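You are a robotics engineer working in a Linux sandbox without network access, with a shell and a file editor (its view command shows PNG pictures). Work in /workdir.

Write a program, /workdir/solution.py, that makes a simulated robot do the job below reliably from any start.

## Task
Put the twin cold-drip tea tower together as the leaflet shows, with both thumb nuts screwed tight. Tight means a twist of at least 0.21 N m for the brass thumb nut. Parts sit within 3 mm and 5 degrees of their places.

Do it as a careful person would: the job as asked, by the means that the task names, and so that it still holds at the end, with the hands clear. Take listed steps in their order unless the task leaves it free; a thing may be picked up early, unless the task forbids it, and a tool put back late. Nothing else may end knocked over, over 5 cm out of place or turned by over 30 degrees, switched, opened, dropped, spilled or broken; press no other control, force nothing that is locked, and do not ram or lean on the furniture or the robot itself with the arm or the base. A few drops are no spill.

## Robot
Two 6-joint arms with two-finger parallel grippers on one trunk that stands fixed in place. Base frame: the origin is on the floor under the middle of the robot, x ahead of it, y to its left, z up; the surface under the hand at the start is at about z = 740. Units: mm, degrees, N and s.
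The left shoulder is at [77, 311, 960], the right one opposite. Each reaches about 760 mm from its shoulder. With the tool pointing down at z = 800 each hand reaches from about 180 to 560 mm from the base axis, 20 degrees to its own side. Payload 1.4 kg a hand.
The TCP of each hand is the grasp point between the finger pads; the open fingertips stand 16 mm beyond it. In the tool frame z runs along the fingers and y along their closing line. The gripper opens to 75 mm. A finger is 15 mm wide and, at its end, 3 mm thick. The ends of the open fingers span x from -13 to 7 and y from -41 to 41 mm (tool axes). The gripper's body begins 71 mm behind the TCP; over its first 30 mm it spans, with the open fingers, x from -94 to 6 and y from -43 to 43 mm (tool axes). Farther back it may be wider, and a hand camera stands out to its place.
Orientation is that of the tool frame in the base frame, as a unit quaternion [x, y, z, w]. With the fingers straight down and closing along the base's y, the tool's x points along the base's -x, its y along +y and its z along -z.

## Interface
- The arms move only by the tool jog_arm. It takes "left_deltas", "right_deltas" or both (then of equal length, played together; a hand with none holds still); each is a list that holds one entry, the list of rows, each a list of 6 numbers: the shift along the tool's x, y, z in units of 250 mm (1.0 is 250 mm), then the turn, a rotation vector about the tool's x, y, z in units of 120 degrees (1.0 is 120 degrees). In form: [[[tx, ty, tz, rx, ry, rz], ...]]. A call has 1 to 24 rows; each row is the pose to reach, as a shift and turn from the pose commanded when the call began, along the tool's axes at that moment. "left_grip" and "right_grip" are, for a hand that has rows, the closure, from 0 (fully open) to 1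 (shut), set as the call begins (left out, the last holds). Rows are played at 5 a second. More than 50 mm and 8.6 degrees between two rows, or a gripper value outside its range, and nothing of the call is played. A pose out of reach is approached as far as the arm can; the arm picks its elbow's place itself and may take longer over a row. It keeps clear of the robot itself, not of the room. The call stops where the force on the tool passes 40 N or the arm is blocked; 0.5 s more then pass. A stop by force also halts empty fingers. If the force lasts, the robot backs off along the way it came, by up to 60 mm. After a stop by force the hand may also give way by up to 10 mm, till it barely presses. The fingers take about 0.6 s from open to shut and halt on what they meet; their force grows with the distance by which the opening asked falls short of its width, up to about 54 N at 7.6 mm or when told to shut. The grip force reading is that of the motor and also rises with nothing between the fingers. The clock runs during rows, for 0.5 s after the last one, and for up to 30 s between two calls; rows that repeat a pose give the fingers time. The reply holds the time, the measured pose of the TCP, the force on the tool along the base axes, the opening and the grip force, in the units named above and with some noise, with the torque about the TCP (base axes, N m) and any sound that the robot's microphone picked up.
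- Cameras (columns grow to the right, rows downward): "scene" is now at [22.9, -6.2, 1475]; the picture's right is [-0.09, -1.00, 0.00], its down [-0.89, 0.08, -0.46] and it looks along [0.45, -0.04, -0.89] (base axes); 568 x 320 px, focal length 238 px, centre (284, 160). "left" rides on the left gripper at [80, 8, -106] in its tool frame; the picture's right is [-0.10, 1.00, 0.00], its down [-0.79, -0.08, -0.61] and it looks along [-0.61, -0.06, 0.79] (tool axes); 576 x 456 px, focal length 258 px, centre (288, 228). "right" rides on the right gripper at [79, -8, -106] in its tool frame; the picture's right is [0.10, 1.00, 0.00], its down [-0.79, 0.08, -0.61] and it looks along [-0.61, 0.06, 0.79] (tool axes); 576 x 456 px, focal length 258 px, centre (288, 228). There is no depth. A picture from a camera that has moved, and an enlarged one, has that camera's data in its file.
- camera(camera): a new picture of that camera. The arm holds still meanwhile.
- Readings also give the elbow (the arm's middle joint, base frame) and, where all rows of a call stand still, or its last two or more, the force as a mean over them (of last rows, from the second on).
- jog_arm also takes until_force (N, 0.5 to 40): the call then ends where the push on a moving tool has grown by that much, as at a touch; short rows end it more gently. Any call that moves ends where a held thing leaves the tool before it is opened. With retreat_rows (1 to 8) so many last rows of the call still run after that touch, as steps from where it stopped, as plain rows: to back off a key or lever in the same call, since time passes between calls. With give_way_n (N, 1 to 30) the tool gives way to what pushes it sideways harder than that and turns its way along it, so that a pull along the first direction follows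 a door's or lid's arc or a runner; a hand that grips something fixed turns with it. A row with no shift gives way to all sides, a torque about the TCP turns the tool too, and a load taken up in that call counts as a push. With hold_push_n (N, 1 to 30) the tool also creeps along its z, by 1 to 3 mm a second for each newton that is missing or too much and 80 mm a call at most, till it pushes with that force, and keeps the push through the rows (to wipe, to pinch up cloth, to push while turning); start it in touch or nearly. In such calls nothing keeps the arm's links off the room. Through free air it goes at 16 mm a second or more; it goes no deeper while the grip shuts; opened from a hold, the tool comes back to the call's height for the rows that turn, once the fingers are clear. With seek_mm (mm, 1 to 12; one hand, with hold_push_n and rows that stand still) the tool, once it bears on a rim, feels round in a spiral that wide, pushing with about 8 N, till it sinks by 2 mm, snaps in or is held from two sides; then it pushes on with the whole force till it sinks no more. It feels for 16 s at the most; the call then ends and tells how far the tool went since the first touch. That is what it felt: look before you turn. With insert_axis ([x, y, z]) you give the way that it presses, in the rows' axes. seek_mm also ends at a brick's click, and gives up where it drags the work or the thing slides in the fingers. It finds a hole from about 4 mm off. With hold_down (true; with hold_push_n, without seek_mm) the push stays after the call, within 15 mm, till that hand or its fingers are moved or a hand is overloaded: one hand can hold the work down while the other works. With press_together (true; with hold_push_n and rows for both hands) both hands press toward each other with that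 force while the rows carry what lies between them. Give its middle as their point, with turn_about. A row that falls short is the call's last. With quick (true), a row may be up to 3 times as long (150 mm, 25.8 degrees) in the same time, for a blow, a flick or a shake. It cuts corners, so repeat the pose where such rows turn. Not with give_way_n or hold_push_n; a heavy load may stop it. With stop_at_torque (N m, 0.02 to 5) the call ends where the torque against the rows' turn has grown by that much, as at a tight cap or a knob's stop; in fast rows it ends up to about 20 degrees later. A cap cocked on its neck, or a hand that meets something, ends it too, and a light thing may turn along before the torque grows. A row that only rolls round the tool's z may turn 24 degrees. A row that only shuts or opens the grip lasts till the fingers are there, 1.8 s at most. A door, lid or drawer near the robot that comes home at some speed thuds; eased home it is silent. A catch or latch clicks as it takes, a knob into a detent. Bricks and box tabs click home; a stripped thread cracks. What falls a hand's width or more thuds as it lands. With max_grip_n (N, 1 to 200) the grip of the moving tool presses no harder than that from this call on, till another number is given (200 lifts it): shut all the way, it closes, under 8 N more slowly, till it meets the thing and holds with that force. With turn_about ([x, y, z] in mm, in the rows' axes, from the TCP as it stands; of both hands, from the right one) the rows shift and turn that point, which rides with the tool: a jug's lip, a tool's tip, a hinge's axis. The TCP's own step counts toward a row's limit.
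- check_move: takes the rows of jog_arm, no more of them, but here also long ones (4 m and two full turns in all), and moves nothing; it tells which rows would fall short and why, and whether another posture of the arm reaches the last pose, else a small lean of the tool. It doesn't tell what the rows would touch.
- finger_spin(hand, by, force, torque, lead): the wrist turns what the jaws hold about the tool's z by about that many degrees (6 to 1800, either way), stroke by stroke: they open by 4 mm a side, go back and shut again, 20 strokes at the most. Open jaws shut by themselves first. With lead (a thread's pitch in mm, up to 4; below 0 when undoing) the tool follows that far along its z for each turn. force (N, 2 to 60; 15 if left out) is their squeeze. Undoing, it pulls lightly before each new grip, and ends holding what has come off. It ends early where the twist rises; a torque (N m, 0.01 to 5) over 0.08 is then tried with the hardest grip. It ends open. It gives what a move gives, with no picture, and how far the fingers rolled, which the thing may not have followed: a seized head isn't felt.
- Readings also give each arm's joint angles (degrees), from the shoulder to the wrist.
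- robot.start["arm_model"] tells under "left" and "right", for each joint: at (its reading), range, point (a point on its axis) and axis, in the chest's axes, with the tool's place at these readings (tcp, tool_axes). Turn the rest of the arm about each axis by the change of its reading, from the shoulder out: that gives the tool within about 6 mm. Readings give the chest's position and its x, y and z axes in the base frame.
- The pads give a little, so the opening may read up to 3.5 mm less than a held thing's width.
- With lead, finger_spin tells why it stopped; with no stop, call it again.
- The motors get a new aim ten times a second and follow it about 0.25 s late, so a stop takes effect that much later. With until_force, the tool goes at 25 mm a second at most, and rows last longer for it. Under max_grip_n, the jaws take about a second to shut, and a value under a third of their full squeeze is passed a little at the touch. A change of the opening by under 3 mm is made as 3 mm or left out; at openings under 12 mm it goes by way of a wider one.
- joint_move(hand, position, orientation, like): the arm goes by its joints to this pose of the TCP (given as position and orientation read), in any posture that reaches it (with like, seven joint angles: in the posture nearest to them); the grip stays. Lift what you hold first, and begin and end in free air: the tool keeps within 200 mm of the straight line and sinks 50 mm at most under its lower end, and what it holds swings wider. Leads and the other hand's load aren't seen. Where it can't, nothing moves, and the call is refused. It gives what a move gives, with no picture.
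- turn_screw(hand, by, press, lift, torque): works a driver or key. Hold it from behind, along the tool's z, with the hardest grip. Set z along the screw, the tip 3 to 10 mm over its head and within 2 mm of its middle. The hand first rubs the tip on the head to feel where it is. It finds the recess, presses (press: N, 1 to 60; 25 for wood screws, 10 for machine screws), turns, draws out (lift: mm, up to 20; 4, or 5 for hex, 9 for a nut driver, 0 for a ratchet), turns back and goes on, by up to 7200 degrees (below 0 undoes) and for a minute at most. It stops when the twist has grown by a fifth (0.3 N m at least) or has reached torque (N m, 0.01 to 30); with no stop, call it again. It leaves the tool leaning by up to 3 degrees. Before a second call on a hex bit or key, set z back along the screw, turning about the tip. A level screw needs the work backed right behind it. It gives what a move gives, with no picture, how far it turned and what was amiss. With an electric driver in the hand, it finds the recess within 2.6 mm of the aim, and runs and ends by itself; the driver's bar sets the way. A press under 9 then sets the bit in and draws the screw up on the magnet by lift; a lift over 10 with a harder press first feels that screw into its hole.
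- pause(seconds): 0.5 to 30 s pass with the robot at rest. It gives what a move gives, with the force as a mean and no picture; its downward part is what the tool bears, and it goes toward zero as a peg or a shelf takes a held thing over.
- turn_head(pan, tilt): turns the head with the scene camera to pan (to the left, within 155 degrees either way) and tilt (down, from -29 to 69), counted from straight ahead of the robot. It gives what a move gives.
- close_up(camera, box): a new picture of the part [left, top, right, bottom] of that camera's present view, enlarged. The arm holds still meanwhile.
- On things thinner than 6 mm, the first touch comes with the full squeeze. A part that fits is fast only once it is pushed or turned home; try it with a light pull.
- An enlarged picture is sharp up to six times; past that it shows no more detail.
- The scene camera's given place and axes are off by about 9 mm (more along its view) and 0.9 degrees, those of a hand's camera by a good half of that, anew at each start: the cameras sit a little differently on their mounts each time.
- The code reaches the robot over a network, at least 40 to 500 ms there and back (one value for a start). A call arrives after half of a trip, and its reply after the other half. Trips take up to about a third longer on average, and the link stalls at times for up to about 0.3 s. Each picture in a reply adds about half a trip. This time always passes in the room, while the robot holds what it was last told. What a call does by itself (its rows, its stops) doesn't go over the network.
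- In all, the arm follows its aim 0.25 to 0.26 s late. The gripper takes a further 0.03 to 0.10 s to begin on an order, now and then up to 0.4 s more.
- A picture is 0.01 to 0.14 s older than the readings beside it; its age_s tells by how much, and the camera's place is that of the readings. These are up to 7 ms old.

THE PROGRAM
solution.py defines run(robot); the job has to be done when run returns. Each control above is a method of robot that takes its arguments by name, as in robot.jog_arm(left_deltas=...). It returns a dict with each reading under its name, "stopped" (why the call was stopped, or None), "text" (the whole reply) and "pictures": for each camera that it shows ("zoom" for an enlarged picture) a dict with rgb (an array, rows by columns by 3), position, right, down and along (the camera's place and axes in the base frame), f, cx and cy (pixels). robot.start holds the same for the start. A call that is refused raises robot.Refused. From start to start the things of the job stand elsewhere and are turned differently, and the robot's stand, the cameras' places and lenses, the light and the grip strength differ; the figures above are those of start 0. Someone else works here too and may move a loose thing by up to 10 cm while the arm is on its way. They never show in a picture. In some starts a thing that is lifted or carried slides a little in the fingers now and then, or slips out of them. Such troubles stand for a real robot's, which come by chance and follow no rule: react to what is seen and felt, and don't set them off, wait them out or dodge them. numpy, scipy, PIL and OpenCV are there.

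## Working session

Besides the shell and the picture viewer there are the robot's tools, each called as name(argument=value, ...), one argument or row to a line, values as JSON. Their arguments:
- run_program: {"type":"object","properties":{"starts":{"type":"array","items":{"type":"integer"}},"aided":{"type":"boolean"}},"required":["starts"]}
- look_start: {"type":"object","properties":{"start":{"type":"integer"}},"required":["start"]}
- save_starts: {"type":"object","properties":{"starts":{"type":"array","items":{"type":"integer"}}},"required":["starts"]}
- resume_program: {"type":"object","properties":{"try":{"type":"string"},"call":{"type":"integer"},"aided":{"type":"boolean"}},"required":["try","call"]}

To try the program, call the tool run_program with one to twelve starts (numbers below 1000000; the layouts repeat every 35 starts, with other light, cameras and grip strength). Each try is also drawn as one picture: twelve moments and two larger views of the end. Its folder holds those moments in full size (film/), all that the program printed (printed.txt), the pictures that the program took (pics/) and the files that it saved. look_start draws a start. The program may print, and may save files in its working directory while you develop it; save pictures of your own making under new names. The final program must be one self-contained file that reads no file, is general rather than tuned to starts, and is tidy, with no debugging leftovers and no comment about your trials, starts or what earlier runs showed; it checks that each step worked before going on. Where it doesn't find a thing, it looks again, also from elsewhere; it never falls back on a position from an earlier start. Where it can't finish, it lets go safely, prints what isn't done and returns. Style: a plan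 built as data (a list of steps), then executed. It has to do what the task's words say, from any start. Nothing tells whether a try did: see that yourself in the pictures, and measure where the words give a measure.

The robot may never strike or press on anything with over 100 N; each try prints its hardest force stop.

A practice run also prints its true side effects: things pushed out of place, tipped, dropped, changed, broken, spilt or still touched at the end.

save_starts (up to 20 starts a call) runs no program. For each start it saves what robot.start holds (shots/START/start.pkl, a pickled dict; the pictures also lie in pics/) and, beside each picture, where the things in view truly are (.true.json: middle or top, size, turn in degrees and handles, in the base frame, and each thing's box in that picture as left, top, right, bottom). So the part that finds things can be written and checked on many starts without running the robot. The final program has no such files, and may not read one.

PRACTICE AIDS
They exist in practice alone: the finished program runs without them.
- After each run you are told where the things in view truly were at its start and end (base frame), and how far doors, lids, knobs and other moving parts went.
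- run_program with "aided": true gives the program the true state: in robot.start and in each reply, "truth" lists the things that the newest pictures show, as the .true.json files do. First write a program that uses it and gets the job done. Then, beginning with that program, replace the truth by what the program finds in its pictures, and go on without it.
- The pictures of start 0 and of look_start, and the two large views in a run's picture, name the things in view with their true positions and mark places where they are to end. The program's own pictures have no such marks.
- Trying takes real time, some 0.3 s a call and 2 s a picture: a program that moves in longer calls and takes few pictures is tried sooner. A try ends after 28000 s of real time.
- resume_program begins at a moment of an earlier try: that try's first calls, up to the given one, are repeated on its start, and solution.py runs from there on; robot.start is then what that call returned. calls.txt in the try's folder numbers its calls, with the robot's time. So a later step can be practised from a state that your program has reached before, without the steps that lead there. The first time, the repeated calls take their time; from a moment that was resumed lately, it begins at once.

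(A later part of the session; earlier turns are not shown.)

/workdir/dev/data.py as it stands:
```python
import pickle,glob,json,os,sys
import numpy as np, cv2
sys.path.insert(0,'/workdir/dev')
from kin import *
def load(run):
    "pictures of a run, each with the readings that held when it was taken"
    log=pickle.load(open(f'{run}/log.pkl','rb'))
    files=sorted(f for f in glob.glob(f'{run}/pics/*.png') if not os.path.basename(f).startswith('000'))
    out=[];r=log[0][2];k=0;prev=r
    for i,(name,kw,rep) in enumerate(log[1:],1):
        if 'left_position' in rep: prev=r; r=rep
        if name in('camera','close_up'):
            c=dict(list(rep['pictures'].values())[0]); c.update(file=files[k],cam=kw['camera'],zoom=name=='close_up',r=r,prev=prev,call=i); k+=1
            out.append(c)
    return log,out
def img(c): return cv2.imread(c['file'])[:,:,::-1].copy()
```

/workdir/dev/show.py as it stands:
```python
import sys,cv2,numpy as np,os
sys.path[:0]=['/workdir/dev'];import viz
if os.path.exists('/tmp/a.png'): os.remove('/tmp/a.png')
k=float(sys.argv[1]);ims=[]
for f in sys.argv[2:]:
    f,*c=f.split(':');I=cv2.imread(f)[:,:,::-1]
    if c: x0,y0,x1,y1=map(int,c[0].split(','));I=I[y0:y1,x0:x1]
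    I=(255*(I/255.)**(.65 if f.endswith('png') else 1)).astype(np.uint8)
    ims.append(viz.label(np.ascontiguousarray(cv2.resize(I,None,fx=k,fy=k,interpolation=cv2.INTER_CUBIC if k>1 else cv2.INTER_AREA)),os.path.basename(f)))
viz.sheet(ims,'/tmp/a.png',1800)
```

resume_program(
  try="025_start17",
  call=721,
)

```text
start 17: the program ran to its end; ended at 1728 s after 209 calls; force stops 0; side effects: none; picture: runs/026_start17/film.png
truly, at the start (base frame, mm): slate tower base middle [458.0, 9.0, 872.0], turned -87.0 degrees; walnut shelf middle [279.0, 335.0, 758.0], turned -81.0 degrees; walnut shelf middle [368.0, 349.0, 758.0], turned -81.0 degrees; bamboo spacer middle [462.0, 391.0, 798.0], turned -89.0 degrees; bamboo spacer middle [464.0, 271.0, 798.0], turned -89.0 degrees; glass flask middle [311.0, -123.0, 779.0], turned -149.0 degrees; amber leaf chamber middle [684.0, -355.0, 776.0], turned 83.0 degrees; steel filter middle [435.0, -189.0, 774.0], turned -118.0 degrees; blue water tank middle [284.0, -16.0, 786.0], turned 26.0 degrees; walnut lid middle [337.0, -256.0, 749.0], turned -81.0 degrees; bamboo spacer middle [463.0, 331.0, 798.0], turned -89.0 degrees; bamboo spacer middle [465.0, 211.0, 798.0], turned -89.0 degrees; glass flask middle [594.0, -12.0, 779.0], turned -35.0 degrees; amber leaf chamber middle [257.0, -434.0, 776.0], turned -13.0 degrees; steel filter middle [302.0, -513.0, 774.0], turned 22.0 degrees; blue water tank middle [634.0, -264.0, 786.0], turned 72.0 degrees
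truly, at the end (base frame, mm): slate tower base middle [458.0, 9.0, 872.0], turned -87.0 degrees; walnut shelf middle [458.0, 9.0, 980.0], turned -87.0 degrees; walnut shelf middle [459.0, 9.0, 868.0], turned -87.0 degrees; bamboo spacer middle [452.0, 121.0, 924.0], turned -131.0 degrees; bamboo spacer middle [452.0, 121.0, 812.0], turned -116.0 degrees; glass flask middle [462.0, -36.0, 796.0], turned -146.0 degrees; amber leaf chamber middle [457.0, 55.0, 890.0], turned 104.0 degrees; steel filter middle [463.0, -35.0, 913.0], turned -145.0 degrees; blue water tank middle [456.0, 53.0, 1012.0], turned 89.0 degrees; walnut lid middle [455.0, 53.0, 1060.0], turned -47.0 degrees; drip needle middle [462.0, -36.0, 1040.0], turned -87.0 degrees; bamboo spacer middle [464.0, -103.0, 924.0], turned -161.0 degrees; bamboo spacer middle [464.0, -102.0, 812.0], turned -147.0 degrees; glass flask middle [455.0, 53.0, 796.0], turned -22.0 degrees; amber leaf chamber middle [462.0, -36.0, 890.0], turned 50.0 degrees; steel filter middle [458.0, 56.0, 913.0], turned 69.0 degrees
```

```bash
cd /workdir; cut -c1-220 runs/026_start17/out.txt
```

```text
STEP 14 Step(kind='tank', x=-45.0, z=226, entry=246, host='shelf')
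  #723 grasp right 30.42 [632.58 -264.61 742.1] [0.0 0.0 76.0 71.59 124.01 -26.06]
  #727 confirm ta:0.58/312 | ta:0.61/132
  #733 at grasp [1.16 0.26 0.22 -0.06 -0.16 0.15]
  #734 shut [0.1 0.05 0.29 0.26 -0.13 0.04] 55.30
  #738 sight ta:0.76/256 TW:0.69/341 sh:0.83/168 | ta:0.72/93 TW:0.68/433 sh:0.84/152
  #738 doubt [0.3 0.3] grip change [-0.11 0.58 -0.39 1.01 0.01 -0.85] base [-0.03 -0.28 0.0 0.0 0.0 0.05]
  #743 sight ta:0.75/253 TW:0.69/318 sh:0.82/165 | ta:0.66/84 TW:0.68/430 sh:0.86/151
  #743 doubt [0.3 0.3] grip change [-0.08 -0.3 -0.89 0.14 -0.05 -0.12] base [-0.04 -0.19 0.0 0.0 0.0 0.04]
  #743 misses [[0.61 -1.79 -0.26] [0.51 -1.71 -0.26]]
  #744 lower 8 6.96 [-2.38 -0.49 6.95 0.04 0.1 -0.41] [-5.7 -3.1 -5.2]
  #745 lower -8.00 1.18 [1.04 0.38 1.18 -0.88 -0.38 -0.08] [2.0 1.4 3.2]
  #750 seated ba:0.67/23 ta:0.67/283 | ba:0.77/20 ta:0.57/134
  #750 seated [0.1 0.39 -0.04 0.28 0.11 -0.01]
CK done 14 [#750 t1393 real472]
STEP 15 Step(kind='tank', x=45.0, z=226, entry=246, host='shelf')
  #750 grasp left 30.07 [283.99 -15.74 741.34] [0.0 0.0 76.0 144.45 59.83 -52.58]
  #756 confirm ta:0.62/313 | ta:0.54/170
  #760 at grasp [0.47 -0.9 1.79 0.37 -0.05 0.14]
  #761 shut [0.59 -1.0 1.96 0.11 0.35 -0.22] 54.20
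  #765 sight ta:0.71/247 TW:0.65/335 sh:0.86/112 | ta:0.60/69 TW:0.66/695 sh:0.87/145
  #765 doubt [0.3 0.3] grip change [-0.56 0.88 0.87 -0.38 0.1 0.32] base [-0.08 0.03 0.0 0.0 0.0 -0.01]
  #771 sight ta:0.69/249 TW:0.66/360 sh:0.81/111 | ta:0.64/66 TW:0.65/710 sh:0.86/139
  #771 doubt [0.29 0.29] grip change [-0.41 -0.04 -0.66 -0.18 -0.13 0.15] base [0.03 -0.02 0.0 0.0 0.0 -0.02]
  #771 misses [[-1.09 0.08 -1.57] [-1.19 -0.03 -1.57]]
  #772 lower 8 6.80 [1.29 0.37 6.8 0.01 -0.32 0.14] [2.8 -1.3 0.7]
  #773 lower -8.00 0.43 [0.06 -1.13 0.43 -1.11 0.44 0.17] [1.5 -1.4 2.5]
  #778 seated ba:0.84/16 ta:0.66/284 | ba:0.00/8 ta:0.60/131
  #778 seated [-0.47 1.73 0.7 0.3 -0.22 -0.0]
CK done 15 [#778 t1449 real549]
STEP 16 Step(kind='lid', x=-45.0, z=311.5, entry=318, host='tank')
  #778 grasp right 15.86 [400.99 -559.58 741.64] [-2.3 3.98 22.36 66.74 115.6 -31.12]
  #783 confirm li:0.75/159 | li:0.00/10
  #788 at grasp [-0.16 -1.65 -1.24 0.19 0.23 -0.18]
  #789 shut [0.14 0.53 -0.26 -0.1 0.24 -0.04] 54.20
  #794 sight li:0.73/96 TW:0.80/148 ta:0.67/250 | li:0.00/1 TW:0.70/327 ta:0.61/186
  #794 doubt [0.49 0.58] grip change [-1.75 0.19 0.49 -0.07 -0.06 0.07] base [-0.02 -0.03 0.0 0.0 0.0 -0.03]
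  #802 sight li:0.57/94 TW:0.78/141 ta:0.70/220 | li:0.00/0 TW:0.71/380 ta:0.61/143
  #802 doubt [0.58 0.66] grip change [-0.85 -0.04 2.33 0.0 3.05 -0.0] base [0.03 -0.08 0.0 0.0 0.0 -0.05]
  #802 misses [[1.69 -0.21 -1.25] [3.86 1.33 -1.31]]
  #806 sight li:0.78/97 TW:0.80/138 ta:0.73/227 | li:0.00/0 TW:0.71/378 ta:0.65/118
  #806 doubt [0.48 0.58] grip change [1.38 0.25 -0.3 0.07 -3.08 -0.12] base [0.0 -0.06 0.0 0.0 0.0 -0.03]
  #806 misses [[0.51 0.08 0.1] [-1.62 -1.45 0.03]]
  #814 sight li:0.59/97 TW:0.80/141 ta:0.68/219 | li:0.00/0 TW:0.71/378 ta:0.62/149
  #814 doubt [0.52 0.63] grip change [-1.5 0.26 0.97 0.06 3.08 -0.1] base [0.0 -0.06 0.0 0.0 0.0 -0.03]
  #814 misses [[0.44 -0.46 0.01] [2.6 1.19 -0.06]]
  #815 lower -5.50 2.43 [3.23 -1.26 2.42 -0.95 -0.48 0.09] [2.0 0.5 1.8]
  #816 lower -8.00 2.83 [3.07 -1.89 2.82 -1.55 -0.81 0.07] [4.9 3.0 6.9]
  #821 seated ba:0.00/0 li:0.82/155 | ba:0.91/12 li:0.91/41
  #821 seated [-0.49 -0.58 -0.23 0.61 0.29 -0.0]
CK done 16 [#821 t1529 real649]
STEP 17 Step(kind='lid', x=45.0, z=311.5, entry=318, host='tank')
  #821 grasp left 14.17 [335.95 -256.36 741.66] [2.3 3.98 22.36 124.95 72.14 -58.27]
  #827 confirm li:0.84/158 | li:0.00/0
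  #832 at grasp [-0.41 -1.49 0.87 0.2 0.01 0.34]
  #833 shut [-0.32 -1.34 0.59 0.26 0.27 0.42] 54.90
  #837 sight li:0.80/100 TW:0.80/149 ta:0.68/249 | li:0.00/4 TW:0.78/451 ta:0.66/170
  #837 doubt [0.49 0.56] grip change [-0.11 0.5 2.37 -0.06 -0.24 0.05] base [0.08 0.02 0.0 0.0 0.0 -0.0]
  #843 sight li:0.82/105 TW:0.81/141 ta:0.63/219 | li:0.00/4 TW:0.76/471 ta:0.68/163
  #843 doubt [0.48 0.57] grip change [-0.14 0.19 -0.06 0.01 -0.03 -0.03] base [0.01 0.04 0.0 0.0 0.0 -0.02]
  #843 misses [[0.96 1.24 1.94] [0.9 1.4 1.94]]
  #849 sight li:0.80/108 TW:0.83/134 ta:0.66/216 | li:0.00/3 TW:0.75/475 ta:0.69/146
  #849 doubt [0.47 0.56] grip change [0.24 -0.31 -0.88 0.1 0.12 -0.1] base [0.0 0.05 0.0 0.0 0.0 -0.01]
  #849 misses [[-1.34 0.69 0.59] [-1.29 0.58 0.59]]
  #857 sight li:0.59/106 TW:0.82/131 ta:0.67/216 | li:0.00/0 TW:0.75/473 ta:0.70/145
  #857 doubt [0.46 0.58] grip change [-0.6 0.05 -0.01 0.02 4.06 -0.03] base [0.01 0.04 0.0 0.0 0.0 -0.01]
  #857 misses [[-1.79 0.55 -0.17] [1.37 -1.02 -0.29]]
  #858 lower -5.50 2.24 [-2.06 -1.17 2.23 -1.02 0.99 0.06] [1.2 -0.8 1.4]
  #859 lower -8.00 2.24 [-2.33 -1.66 2.24 -1.25 1.11 0.16] [0.4 -1.4 3.1]
  #864 seated ba:0.00/0 li:0.82/156 | ba:0.00/0 li:0.81/32
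  #864 seated [-1.38 -0.03 0.85 0.7 -0.33 -0.0]
CK done 17 [#864 t1612 real728]
STEP 18 Step(kind='needle', x=-45.0, z=253.5, entry=330.5, host='lid')
  #864 grasp left 25.66 [524.09 271.4 743.0] [4.18 4.18 91.54 110.64 45.83 -92.83]
  #867 confirm ne:0.95/97 | ne:0.91/30
  #871 at grasp [1.3 -3.44 1.21 0.07 0.49 -0.52]
  #872 shut [0.18 -0.62 0.76 -0.21 0.36 -0.23] 16.40
  #877 sight ne:0.74/127 TW:0.00/0 li:0.00/0 | ne:0.60/34 TW:0.79/274 li:0.85/87
  #877 doubt [1.81 1.81] grip change [-0.91 0.6 -0.34 -0.1 0.04 0.42] base [-0.02 -0.03 0.0 0.0 0.0 0.01]
  #884 sight ne:0.70/135 TW:0.00/0 li:0.00/0 | ne:0.65/36 TW:0.79/265 li:0.85/80
  #884 doubt [1.81 1.81] grip change [-0.05 0.11 0.34 -0.0 0.65 -0.01] base [0.0 -0.05 0.0 0.0 0.0 0.0]
  #884 misses [[-1.09 0.3 1.68] [-0.55 -0.33 1.67]]
  #885 lower 65.00 67.00 [-0.75 1.13 67.0 0.11 0.17 -0.29] [1.8 -1.3 1.3]
  #886 lower 29.50 33.72 [-0.36 1.63 33.72 -0.12 0.45 -0.29] [1.3 -0.4 2.0]
  #887 lower -8.00 -0.33 [-1.17 1.16 -0.33 -0.43 0.56 -0.15] [-0.6 1.0 1.3]
  #892 seated ba:0.00/0 ne:0.94/137 | ba:0.95/18 ne:0.97/25
  #892 seated [-0.11 -0.66 0.46 -0.27 0.11 -0.0]
CK done 18 [#892 t1663 real786]
STEP 19 Step(kind='needle', x=45.0, z=253.5, entry=330.5, host='lid')
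  #892 grasp left 23.78 [524.65 211.41 743.0] [2.95 5.12 91.54 99.84 57.64 -83.77]
  #895 confirm ne:0.94/99 | ne:0.94/29
  #898 at grasp [-1.5 -2.51 0.67 0.18 -0.1 0.24]
  #899 shut [-2.43 0.65 0.25 0.01 -0.22 0.33] 16.40
  #903 sight ne:0.69/132 TW:0.81/43 li:0.00/0 | ne:0.66/27 TW:0.77/458 li:0.84/83
  #903 doubt [0.89 0.87] grip change [-1.0 0.22 0.28 -0.01 -1.22 0.02] base [0.01 -0.06 0.0 0.0 0.0 0.03]
  #910 sight ne:0.66/134 TW:0.72/72 li:0.00/0 | ne:0.79/19 TW:0.78/472 li:0.84/83
  #910 doubt [0.81 0.85] grip change [-0.09 0.49 -0.28 -0.03 -0.52 0.05] base [-0.04 -0.0 0.0 0.0 0.0 0.0]
  #910 misses [[2.32 1.68 1.23] [1.89 1.58 1.23]]
  #917 sight ne:0.64/139 TW:0.66/65 li:0.00/0 | ne:0.74/23 TW:0.77/466 li:0.84/81
  #917 doubt [0.84 0.83] grip change [0.33 -0.17 -0.11 -0.02 0.19 0.12] base [-0.01 0.01 0.0 0.0 0.0 0.01]
  #917 misses [[-1.49 -0.5 -0.55] [-1.44 -0.61 -0.55]]
  #920 sight ne:0.63/138 TW:0.71/67 li:0.00/0 | ne:0.78/21 TW:0.77/475 li:0.83/82
  #920 doubt [0.81 0.84] grip change [-0.13 0.26 -0.01 -0.02 0.02 0.04] base [-0.01 0.01 0.0 0.0 0.0 0.0]
  #920 misses [[-0.37 0.29 1.53] [-0.46 0.25 1.53]]
  #921 lower 65.00 68.02 [-0.54 -0.01 68.02 -0.52 0.24 -0.01] [4.5 -1.2 2.9]
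  #922 lower 29.50 32.08 [-0.48 0.15 32.08 -0.46 0.2 0.16] [4.6 -2.7 3.1]
  #923 lower -8.00 0.63 [-0.04 -0.74 0.63 -1.38 0.81 0.19] [1.0 0.3 0.7]
  #928 seated ba:0.00/0 ne:0.88/35 | ba:0.00/0 ne:0.96/43
  #928 seated [-1.21 0.21 0.75 -0.91 0.25 0.0]
CK done 19 [#928 t1722 real855]
```

View /workdir/runs/026_start17/film.png

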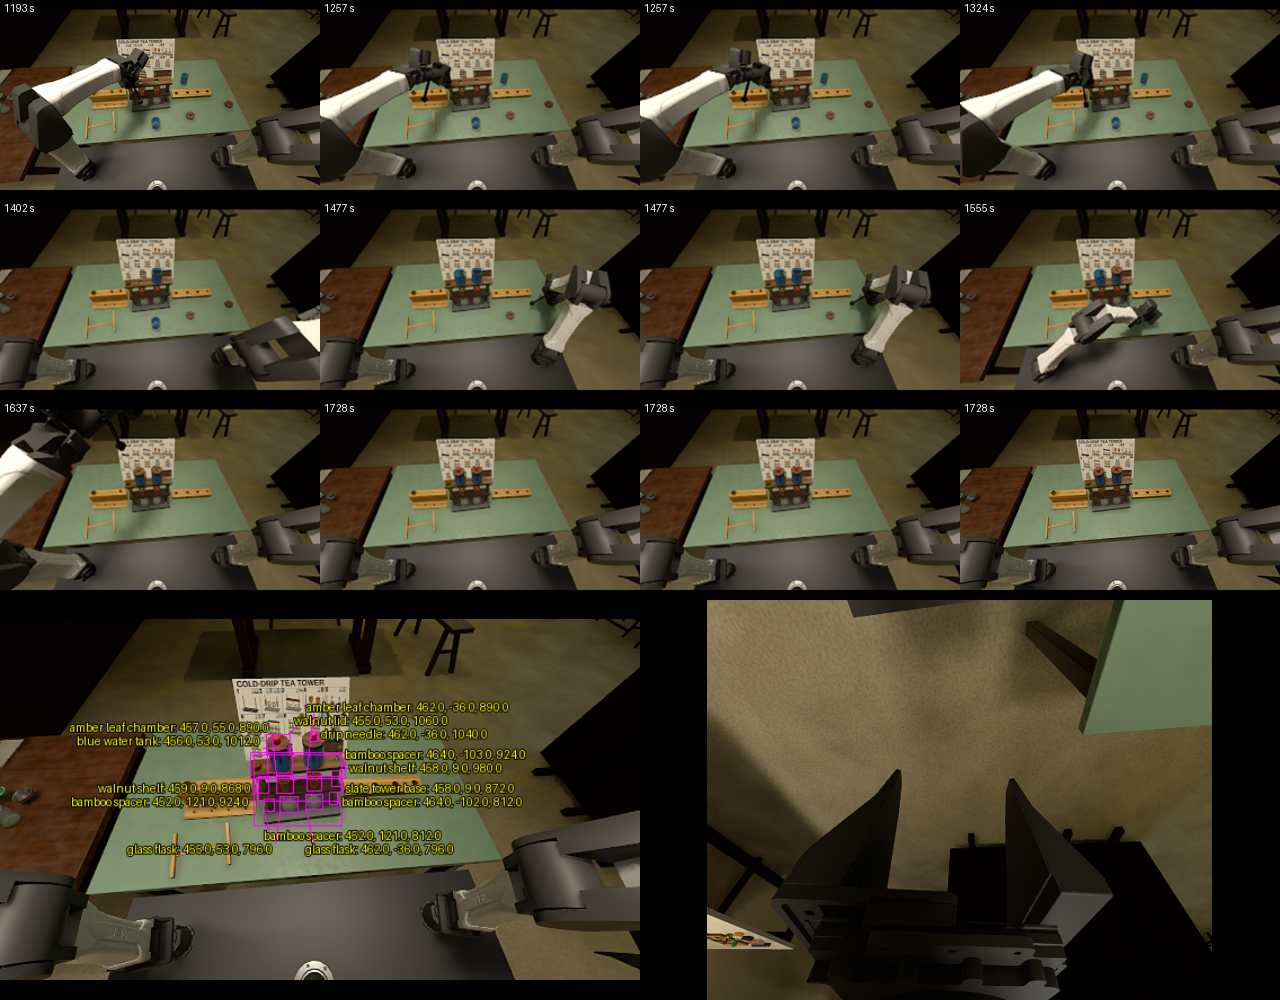

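```bash
cd /workdir; cat dev/x6.py | cut -c1-260; cat dev/dims3.py | cut -c1-240; ls runs/017_start17/v | head -30; ls runs/015_start17/v | head -30
```

```text
def run(robot):
    rig,extra=begin(robot);spy=rig.robot
    try:
        hand=rig.hands[0];nut=hand.held;step=PLAN[13];seat=line_up(rig,hand,step)
        def log(tag):
            r=[l[2] for l in spy.log if 'left_contact_force' in l[2]][-1];N=inverse(seat)@hand.tool()@hand.grip
            NOTE(tag,N[:3,3],np.degrees(N[:2,2]),np.degrees(heading(N)),r['left_contact_force'],r['left_moment'],r['left_width'],r['text'][r['text'].find('head pan'):].split('\n')[1:])
        def measure():
            fit=Fit(rig,3);v=rig.look(hand,apply(seat,np.array([(0,0,0)])+40*np.vstack([np.eye(3),-np.eye(3)])));fit.spot(v,nut,least=.3);fit.spot_tower(v);fit.polish(1);TRACE(fit,'nut')
            N=inverse(rig.base.T@shift(step.x,0,step.z))@fit.pose(fit.place(nut,v));NOTE('   seen',N[:3,3],np.degrees(N[:2,2]));return N
        T0=inverse(seat)@hand.wanted();z0=(T0@hand.grip)[2,3];log('hover')
        at=lambda a,z,x=0,y=0:seat@shift(x,y,z-z0)@spin(2,a*DEG)@T0
        def go(Ts,F):
            q=hand.angles_for(np.array(Ts));rig.play(hand,q+hand.bias+hand.strain(q,-UP)*np.broadcast_to(F,len(q))[:,None])
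        go([at(0,z) for z in(22,21,20,19,18,17,16,16)],0);log('down');measure()
        go([at(0,16)]*5,[1,2,2.5,2.5,2.5]);log('pressed');measure()
        for k in range(1,13): go([at(0,16,*(2.5*np.array([np.cos(k*1.05),np.sin(k*1.05)])))],2.5);log('circle')
        go([at(0,16)]*2,2.5);measure()
        for a in range(-15,-91,-15): go([at(a+10,16),at(a+5,16),at(a,16)],2.5);log('a%d'%a)
        N=measure()
        go([at(-90,16)]*5,[1,-1,-2,-2,-2]);log('pull');measure()
        go([at(-90,16)]*4,[-1,0,1,1]);log('back');checkpoint(rig,'first stroke',seat=seat,T0=T0,z0=z0)
    except Exception: print(traceback.format_exc())
    finally: spy.save()
from dims import *
import glob
def shelf(rx,rr,sx,sr,L,W):
    sh=Shape().box((-L,L),(-W,W),(0,12))
    for side,z in itertools.product((-1,1),(0,12)): sh.ring(rr,z,(side*rx,0)).ring(sr,z,(side*sx,0))
    return sh
def vessel(H):
    def f(R,r0,z0,rs,zs,wall,rc,zc): return Shape().lathe([(r0,0),(rs,z0),(rs,zc),(rc,zc),(R,zs),(R,H)],[(r0,0),(rc,zc),(R,H),(R-wall,H)])
    return f
def filt(R,z1,rs,zk,rk,rt,z0): return Shape().lathe([(R,z0),(R,z1),(rs,z1),(rs,zk),(rk,zk),(rk,66.5),(rt,68)],[(R,z0),(R,z1),(rk,zk),(rt,68)])
adj=Dims({'shelf':(shelf,dict(rx=(112.2,.5),rr=(4.3,1),sx=(45,.5),sr=(11.7,1),L=(130,.03),W=(28,.1))),
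 'chamber':(vessel(72),dict(R=(23,.05),r0=(7.6,1),z0=(5,2),rs=(10.5,1),zs=(22,1),wall=(3,1),rc=(21,1),zc=(20,.5))),
 'filter':(filt,dict(R=(18.5,.05),z1=(5,1),rs=(2,.5),zk=(52,1),rk=(6.5,.5),rt=(5,1),z0=(1,1)))})
ims=[]
for f in sorted(glob.glob('/workdir/runs/017_start17/v/*.pkl')):
    V=pickle.load(open(f,'rb'));nodes={}
    for d in V:
        v=View(d['rgb'],d['f'],d['centre']+.5,d['blockers']);cam=adj.node(d['eye'],spread(.8,.12));G=[]
        for i,(k,T,a) in enumerate(d['things']):
            if a and k in adj.shapes:
                if i not in nodes: nodes[i]=adj.node(T,spread(1.5,.5))
                G.append(adj.see(v,cam,nodes[i],adj.shapes[k],np.vstack([SHAPES[k2].planes_at(T2) for j,(k2,T2,_) in enumerate(d['things']) if j!=i]),least=.2))
        if G and d['hand'] and f[-14:-10] in('0232','0257') or 'confirm' in f and G and d['hand']: ims.append(G)
adj.dims(3,5);adj.dims(3,3)
sheet([overlay(adj,L,1) for L in ims])
0219_confirm.jpg
0219_confirm.pkl
0228_sight.jpg
0228_sight.pkl
0232_sight.jpg
0232_sight.pkl
0239_seated.jpg
0239_seated.pkl
0243_confirm.jpg
0243_confirm.pkl
0252_sight.jpg
0252_sight.pkl
0257_sight.jpg
0257_sight.pkl
0264_seated.jpg
0264_seated.pkl
0268_confirm.jpg
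0268_confirm.pkl
0278_sight.jpg
0278_sight.pkl
0286_sight.jpg
0286_sight.pkl
0291_sight.jpg
0291_sight.pkl
0298_seated.jpg
0298_seated.pkl
0302_confirm.jpg
0302_confirm.pkl
0313_sight.jpg
0313_sight.pkl
0064_confirm.jpg
0073_sight.jpg
0077_sight.jpg
0088_seated.jpg
0091_confirm.jpg
0100_sight.jpg
0104_sight.jpg
0115_seated.jpg
0118_confirm.jpg
0128_sight.jpg
0134_sight.jpg
0141_sight.jpg
0147_seated.jpg
0150_confirm.jpg
0158_sight.jpg
0163_sight.jpg
0171_sight.jpg
0174_sight.jpg
0180_seated.jpg
0184_confirm.jpg
0193_sight.jpg
0201_sight.jpg
0212_seated.jpg
```

```bash
cd /workdir; cat dev/dims.py | cut -c1-200; sed -n 1,40p runs/022_start17/out.txt | cut -c1-150; python3 dev/show.py 1 runs/015_start17/v/0134_sight.jpg runs/015_start17/v/0147_seated.jpg
```

```text
# adjustment with free shape dimensions
import sys,pickle,time;sys.path[:0]=['/workdir/dev','/workdir']
from sol import *
from viz import *
from data import img,load
np.set_printoptions(precision=2,suppress=True,linewidth=170)
class Dims(Adjustment):
    def __init__(s,models):
        super().__init__();s.models={}
        for k,(fn,par) in models.items():
            s.models[k]=(fn,par,s.unknowns(len(par)))
        s.rebuild()
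    def values(s,k,d=None):
        fn,par,c=s.models[k];return {n:v+sd*s.x[i]+(0.01 if d==i else 0) for (n,(v,sd)),i in zip(par.items(),c)}
    def rebuild(s):
        s.shapes={k:m[0](**s.values(k)) for k,m in s.models.items()}
        s.pert={k:[m[0](**s.values(k,i)) for i in m[2]] for k,m in s.models.items()}
        for k,sh in s.shapes.items(): sh.kind=k
        for g in s.sightings:
            if hasattr(g.shape,'kind'): g.shape=s.shapes[g.shape.kind]
    def dims(s,rounds=4,reach=3):
        for _ in range(rounds):
            extra=[]
            for g in s.sightings: s.measure(g,reach)
            H,b=np.eye(len(s.x)),-s.x
            for g in s.sightings:
                if not g.used: continue
                px,sl=s.project(g);miss=((g.targets-px)*g.normals).sum(1);rows=np.einsum('ij,ijk->ik',g.normals,sl);J=rows@s.relative_slope(g)
                if hasattr(g.shape,'kind'):
                    T=s.pose(g.node);eye=apply(inverse(T),s.pose(g.camera)[:3,3]);P=g.shape.contour(eye,5/g.scale)[0]
                    idx=np.linalg.norm(g.points[:,None]-P,axis=2).argmin(1);fn,par,c=s.models[g.shape.kind]
                    for i,sh,(v,sd) in zip(c,s.pert[g.shape.kind],par.values()):
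                        Q=sh.contour(eye,5/g.scale)[0]
                        if len(Q)==len(P):
                            d=(Q-P)[idx]/.01
                            if abs(d).max()<20: J[:,i]+=sd*(rows[:,:3]*(d@T[:3,:3].T)).sum(1)
                tr=g.clear**2/(1+(miss/g.tolerance)**2)**2;w=tr/(.16+(.04+(.05*g.scale)**2)*np.bincount(g.edges,tr)[g.edges])
                H+=J.T*w@J;b=b+J.T*w@miss
            s.x=s.x+np.linalg.solve(H,b);s.cache={};s.rebuild()
        C=np.sqrt(np.diag(np.linalg.inv(H)))
        for k,(fn,par,c) in s.models.items(): print(k,' '.join('%s=%.2f(%.2f)'%(n,v,C[i]*par[n][1]) for (n,v),i in zip(s.values(k).items(),c)))
  #479 sight nu:0.91/96 TW:0.85/140 | nu:0.00/0 TW:0.72/341
  #479 doubt [0.78 1.11] grip change [3.39 -0.38 1.44 0.01 0.11 0.02] base [-0.01 -0.07 0.0 0.0 0.0 0.03]
  #487 sight nu:0.91/97 TW:0.78/135 | nu:0.00/0 TW:0.72/341
  #487 doubt [0.79 1.11] grip change [0.04 0.1 -0.37 -0.03 -0.1 0.07] base [-0.01 -0.06 0.0 0.0 0.0 0.03]
  #487 misses [[0.13 0.46 0.17] [0.04 0.21 0.17]]
Traceback (most recent call last):
  File "solution.py", line 1654, in run
    T0=inverse(seat)@hand.wanted();z0=(T0@hand.grip)[2,3];log('hover')
                                                          ~~~^^^^^^^^^
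  File "solution.py", line 1650, in log
    NOTE(tag,N[:3,3],np.degrees(N[:2,2]),np.degrees(heading(N)),r['left_contact_force'],r['left_moment'],r['left_width'],r['text'][r['text'].find('hea
                                                                ~^^^^^^^^^^^^^^^^^^^^^^
KeyError: 'left_contact_force'
```

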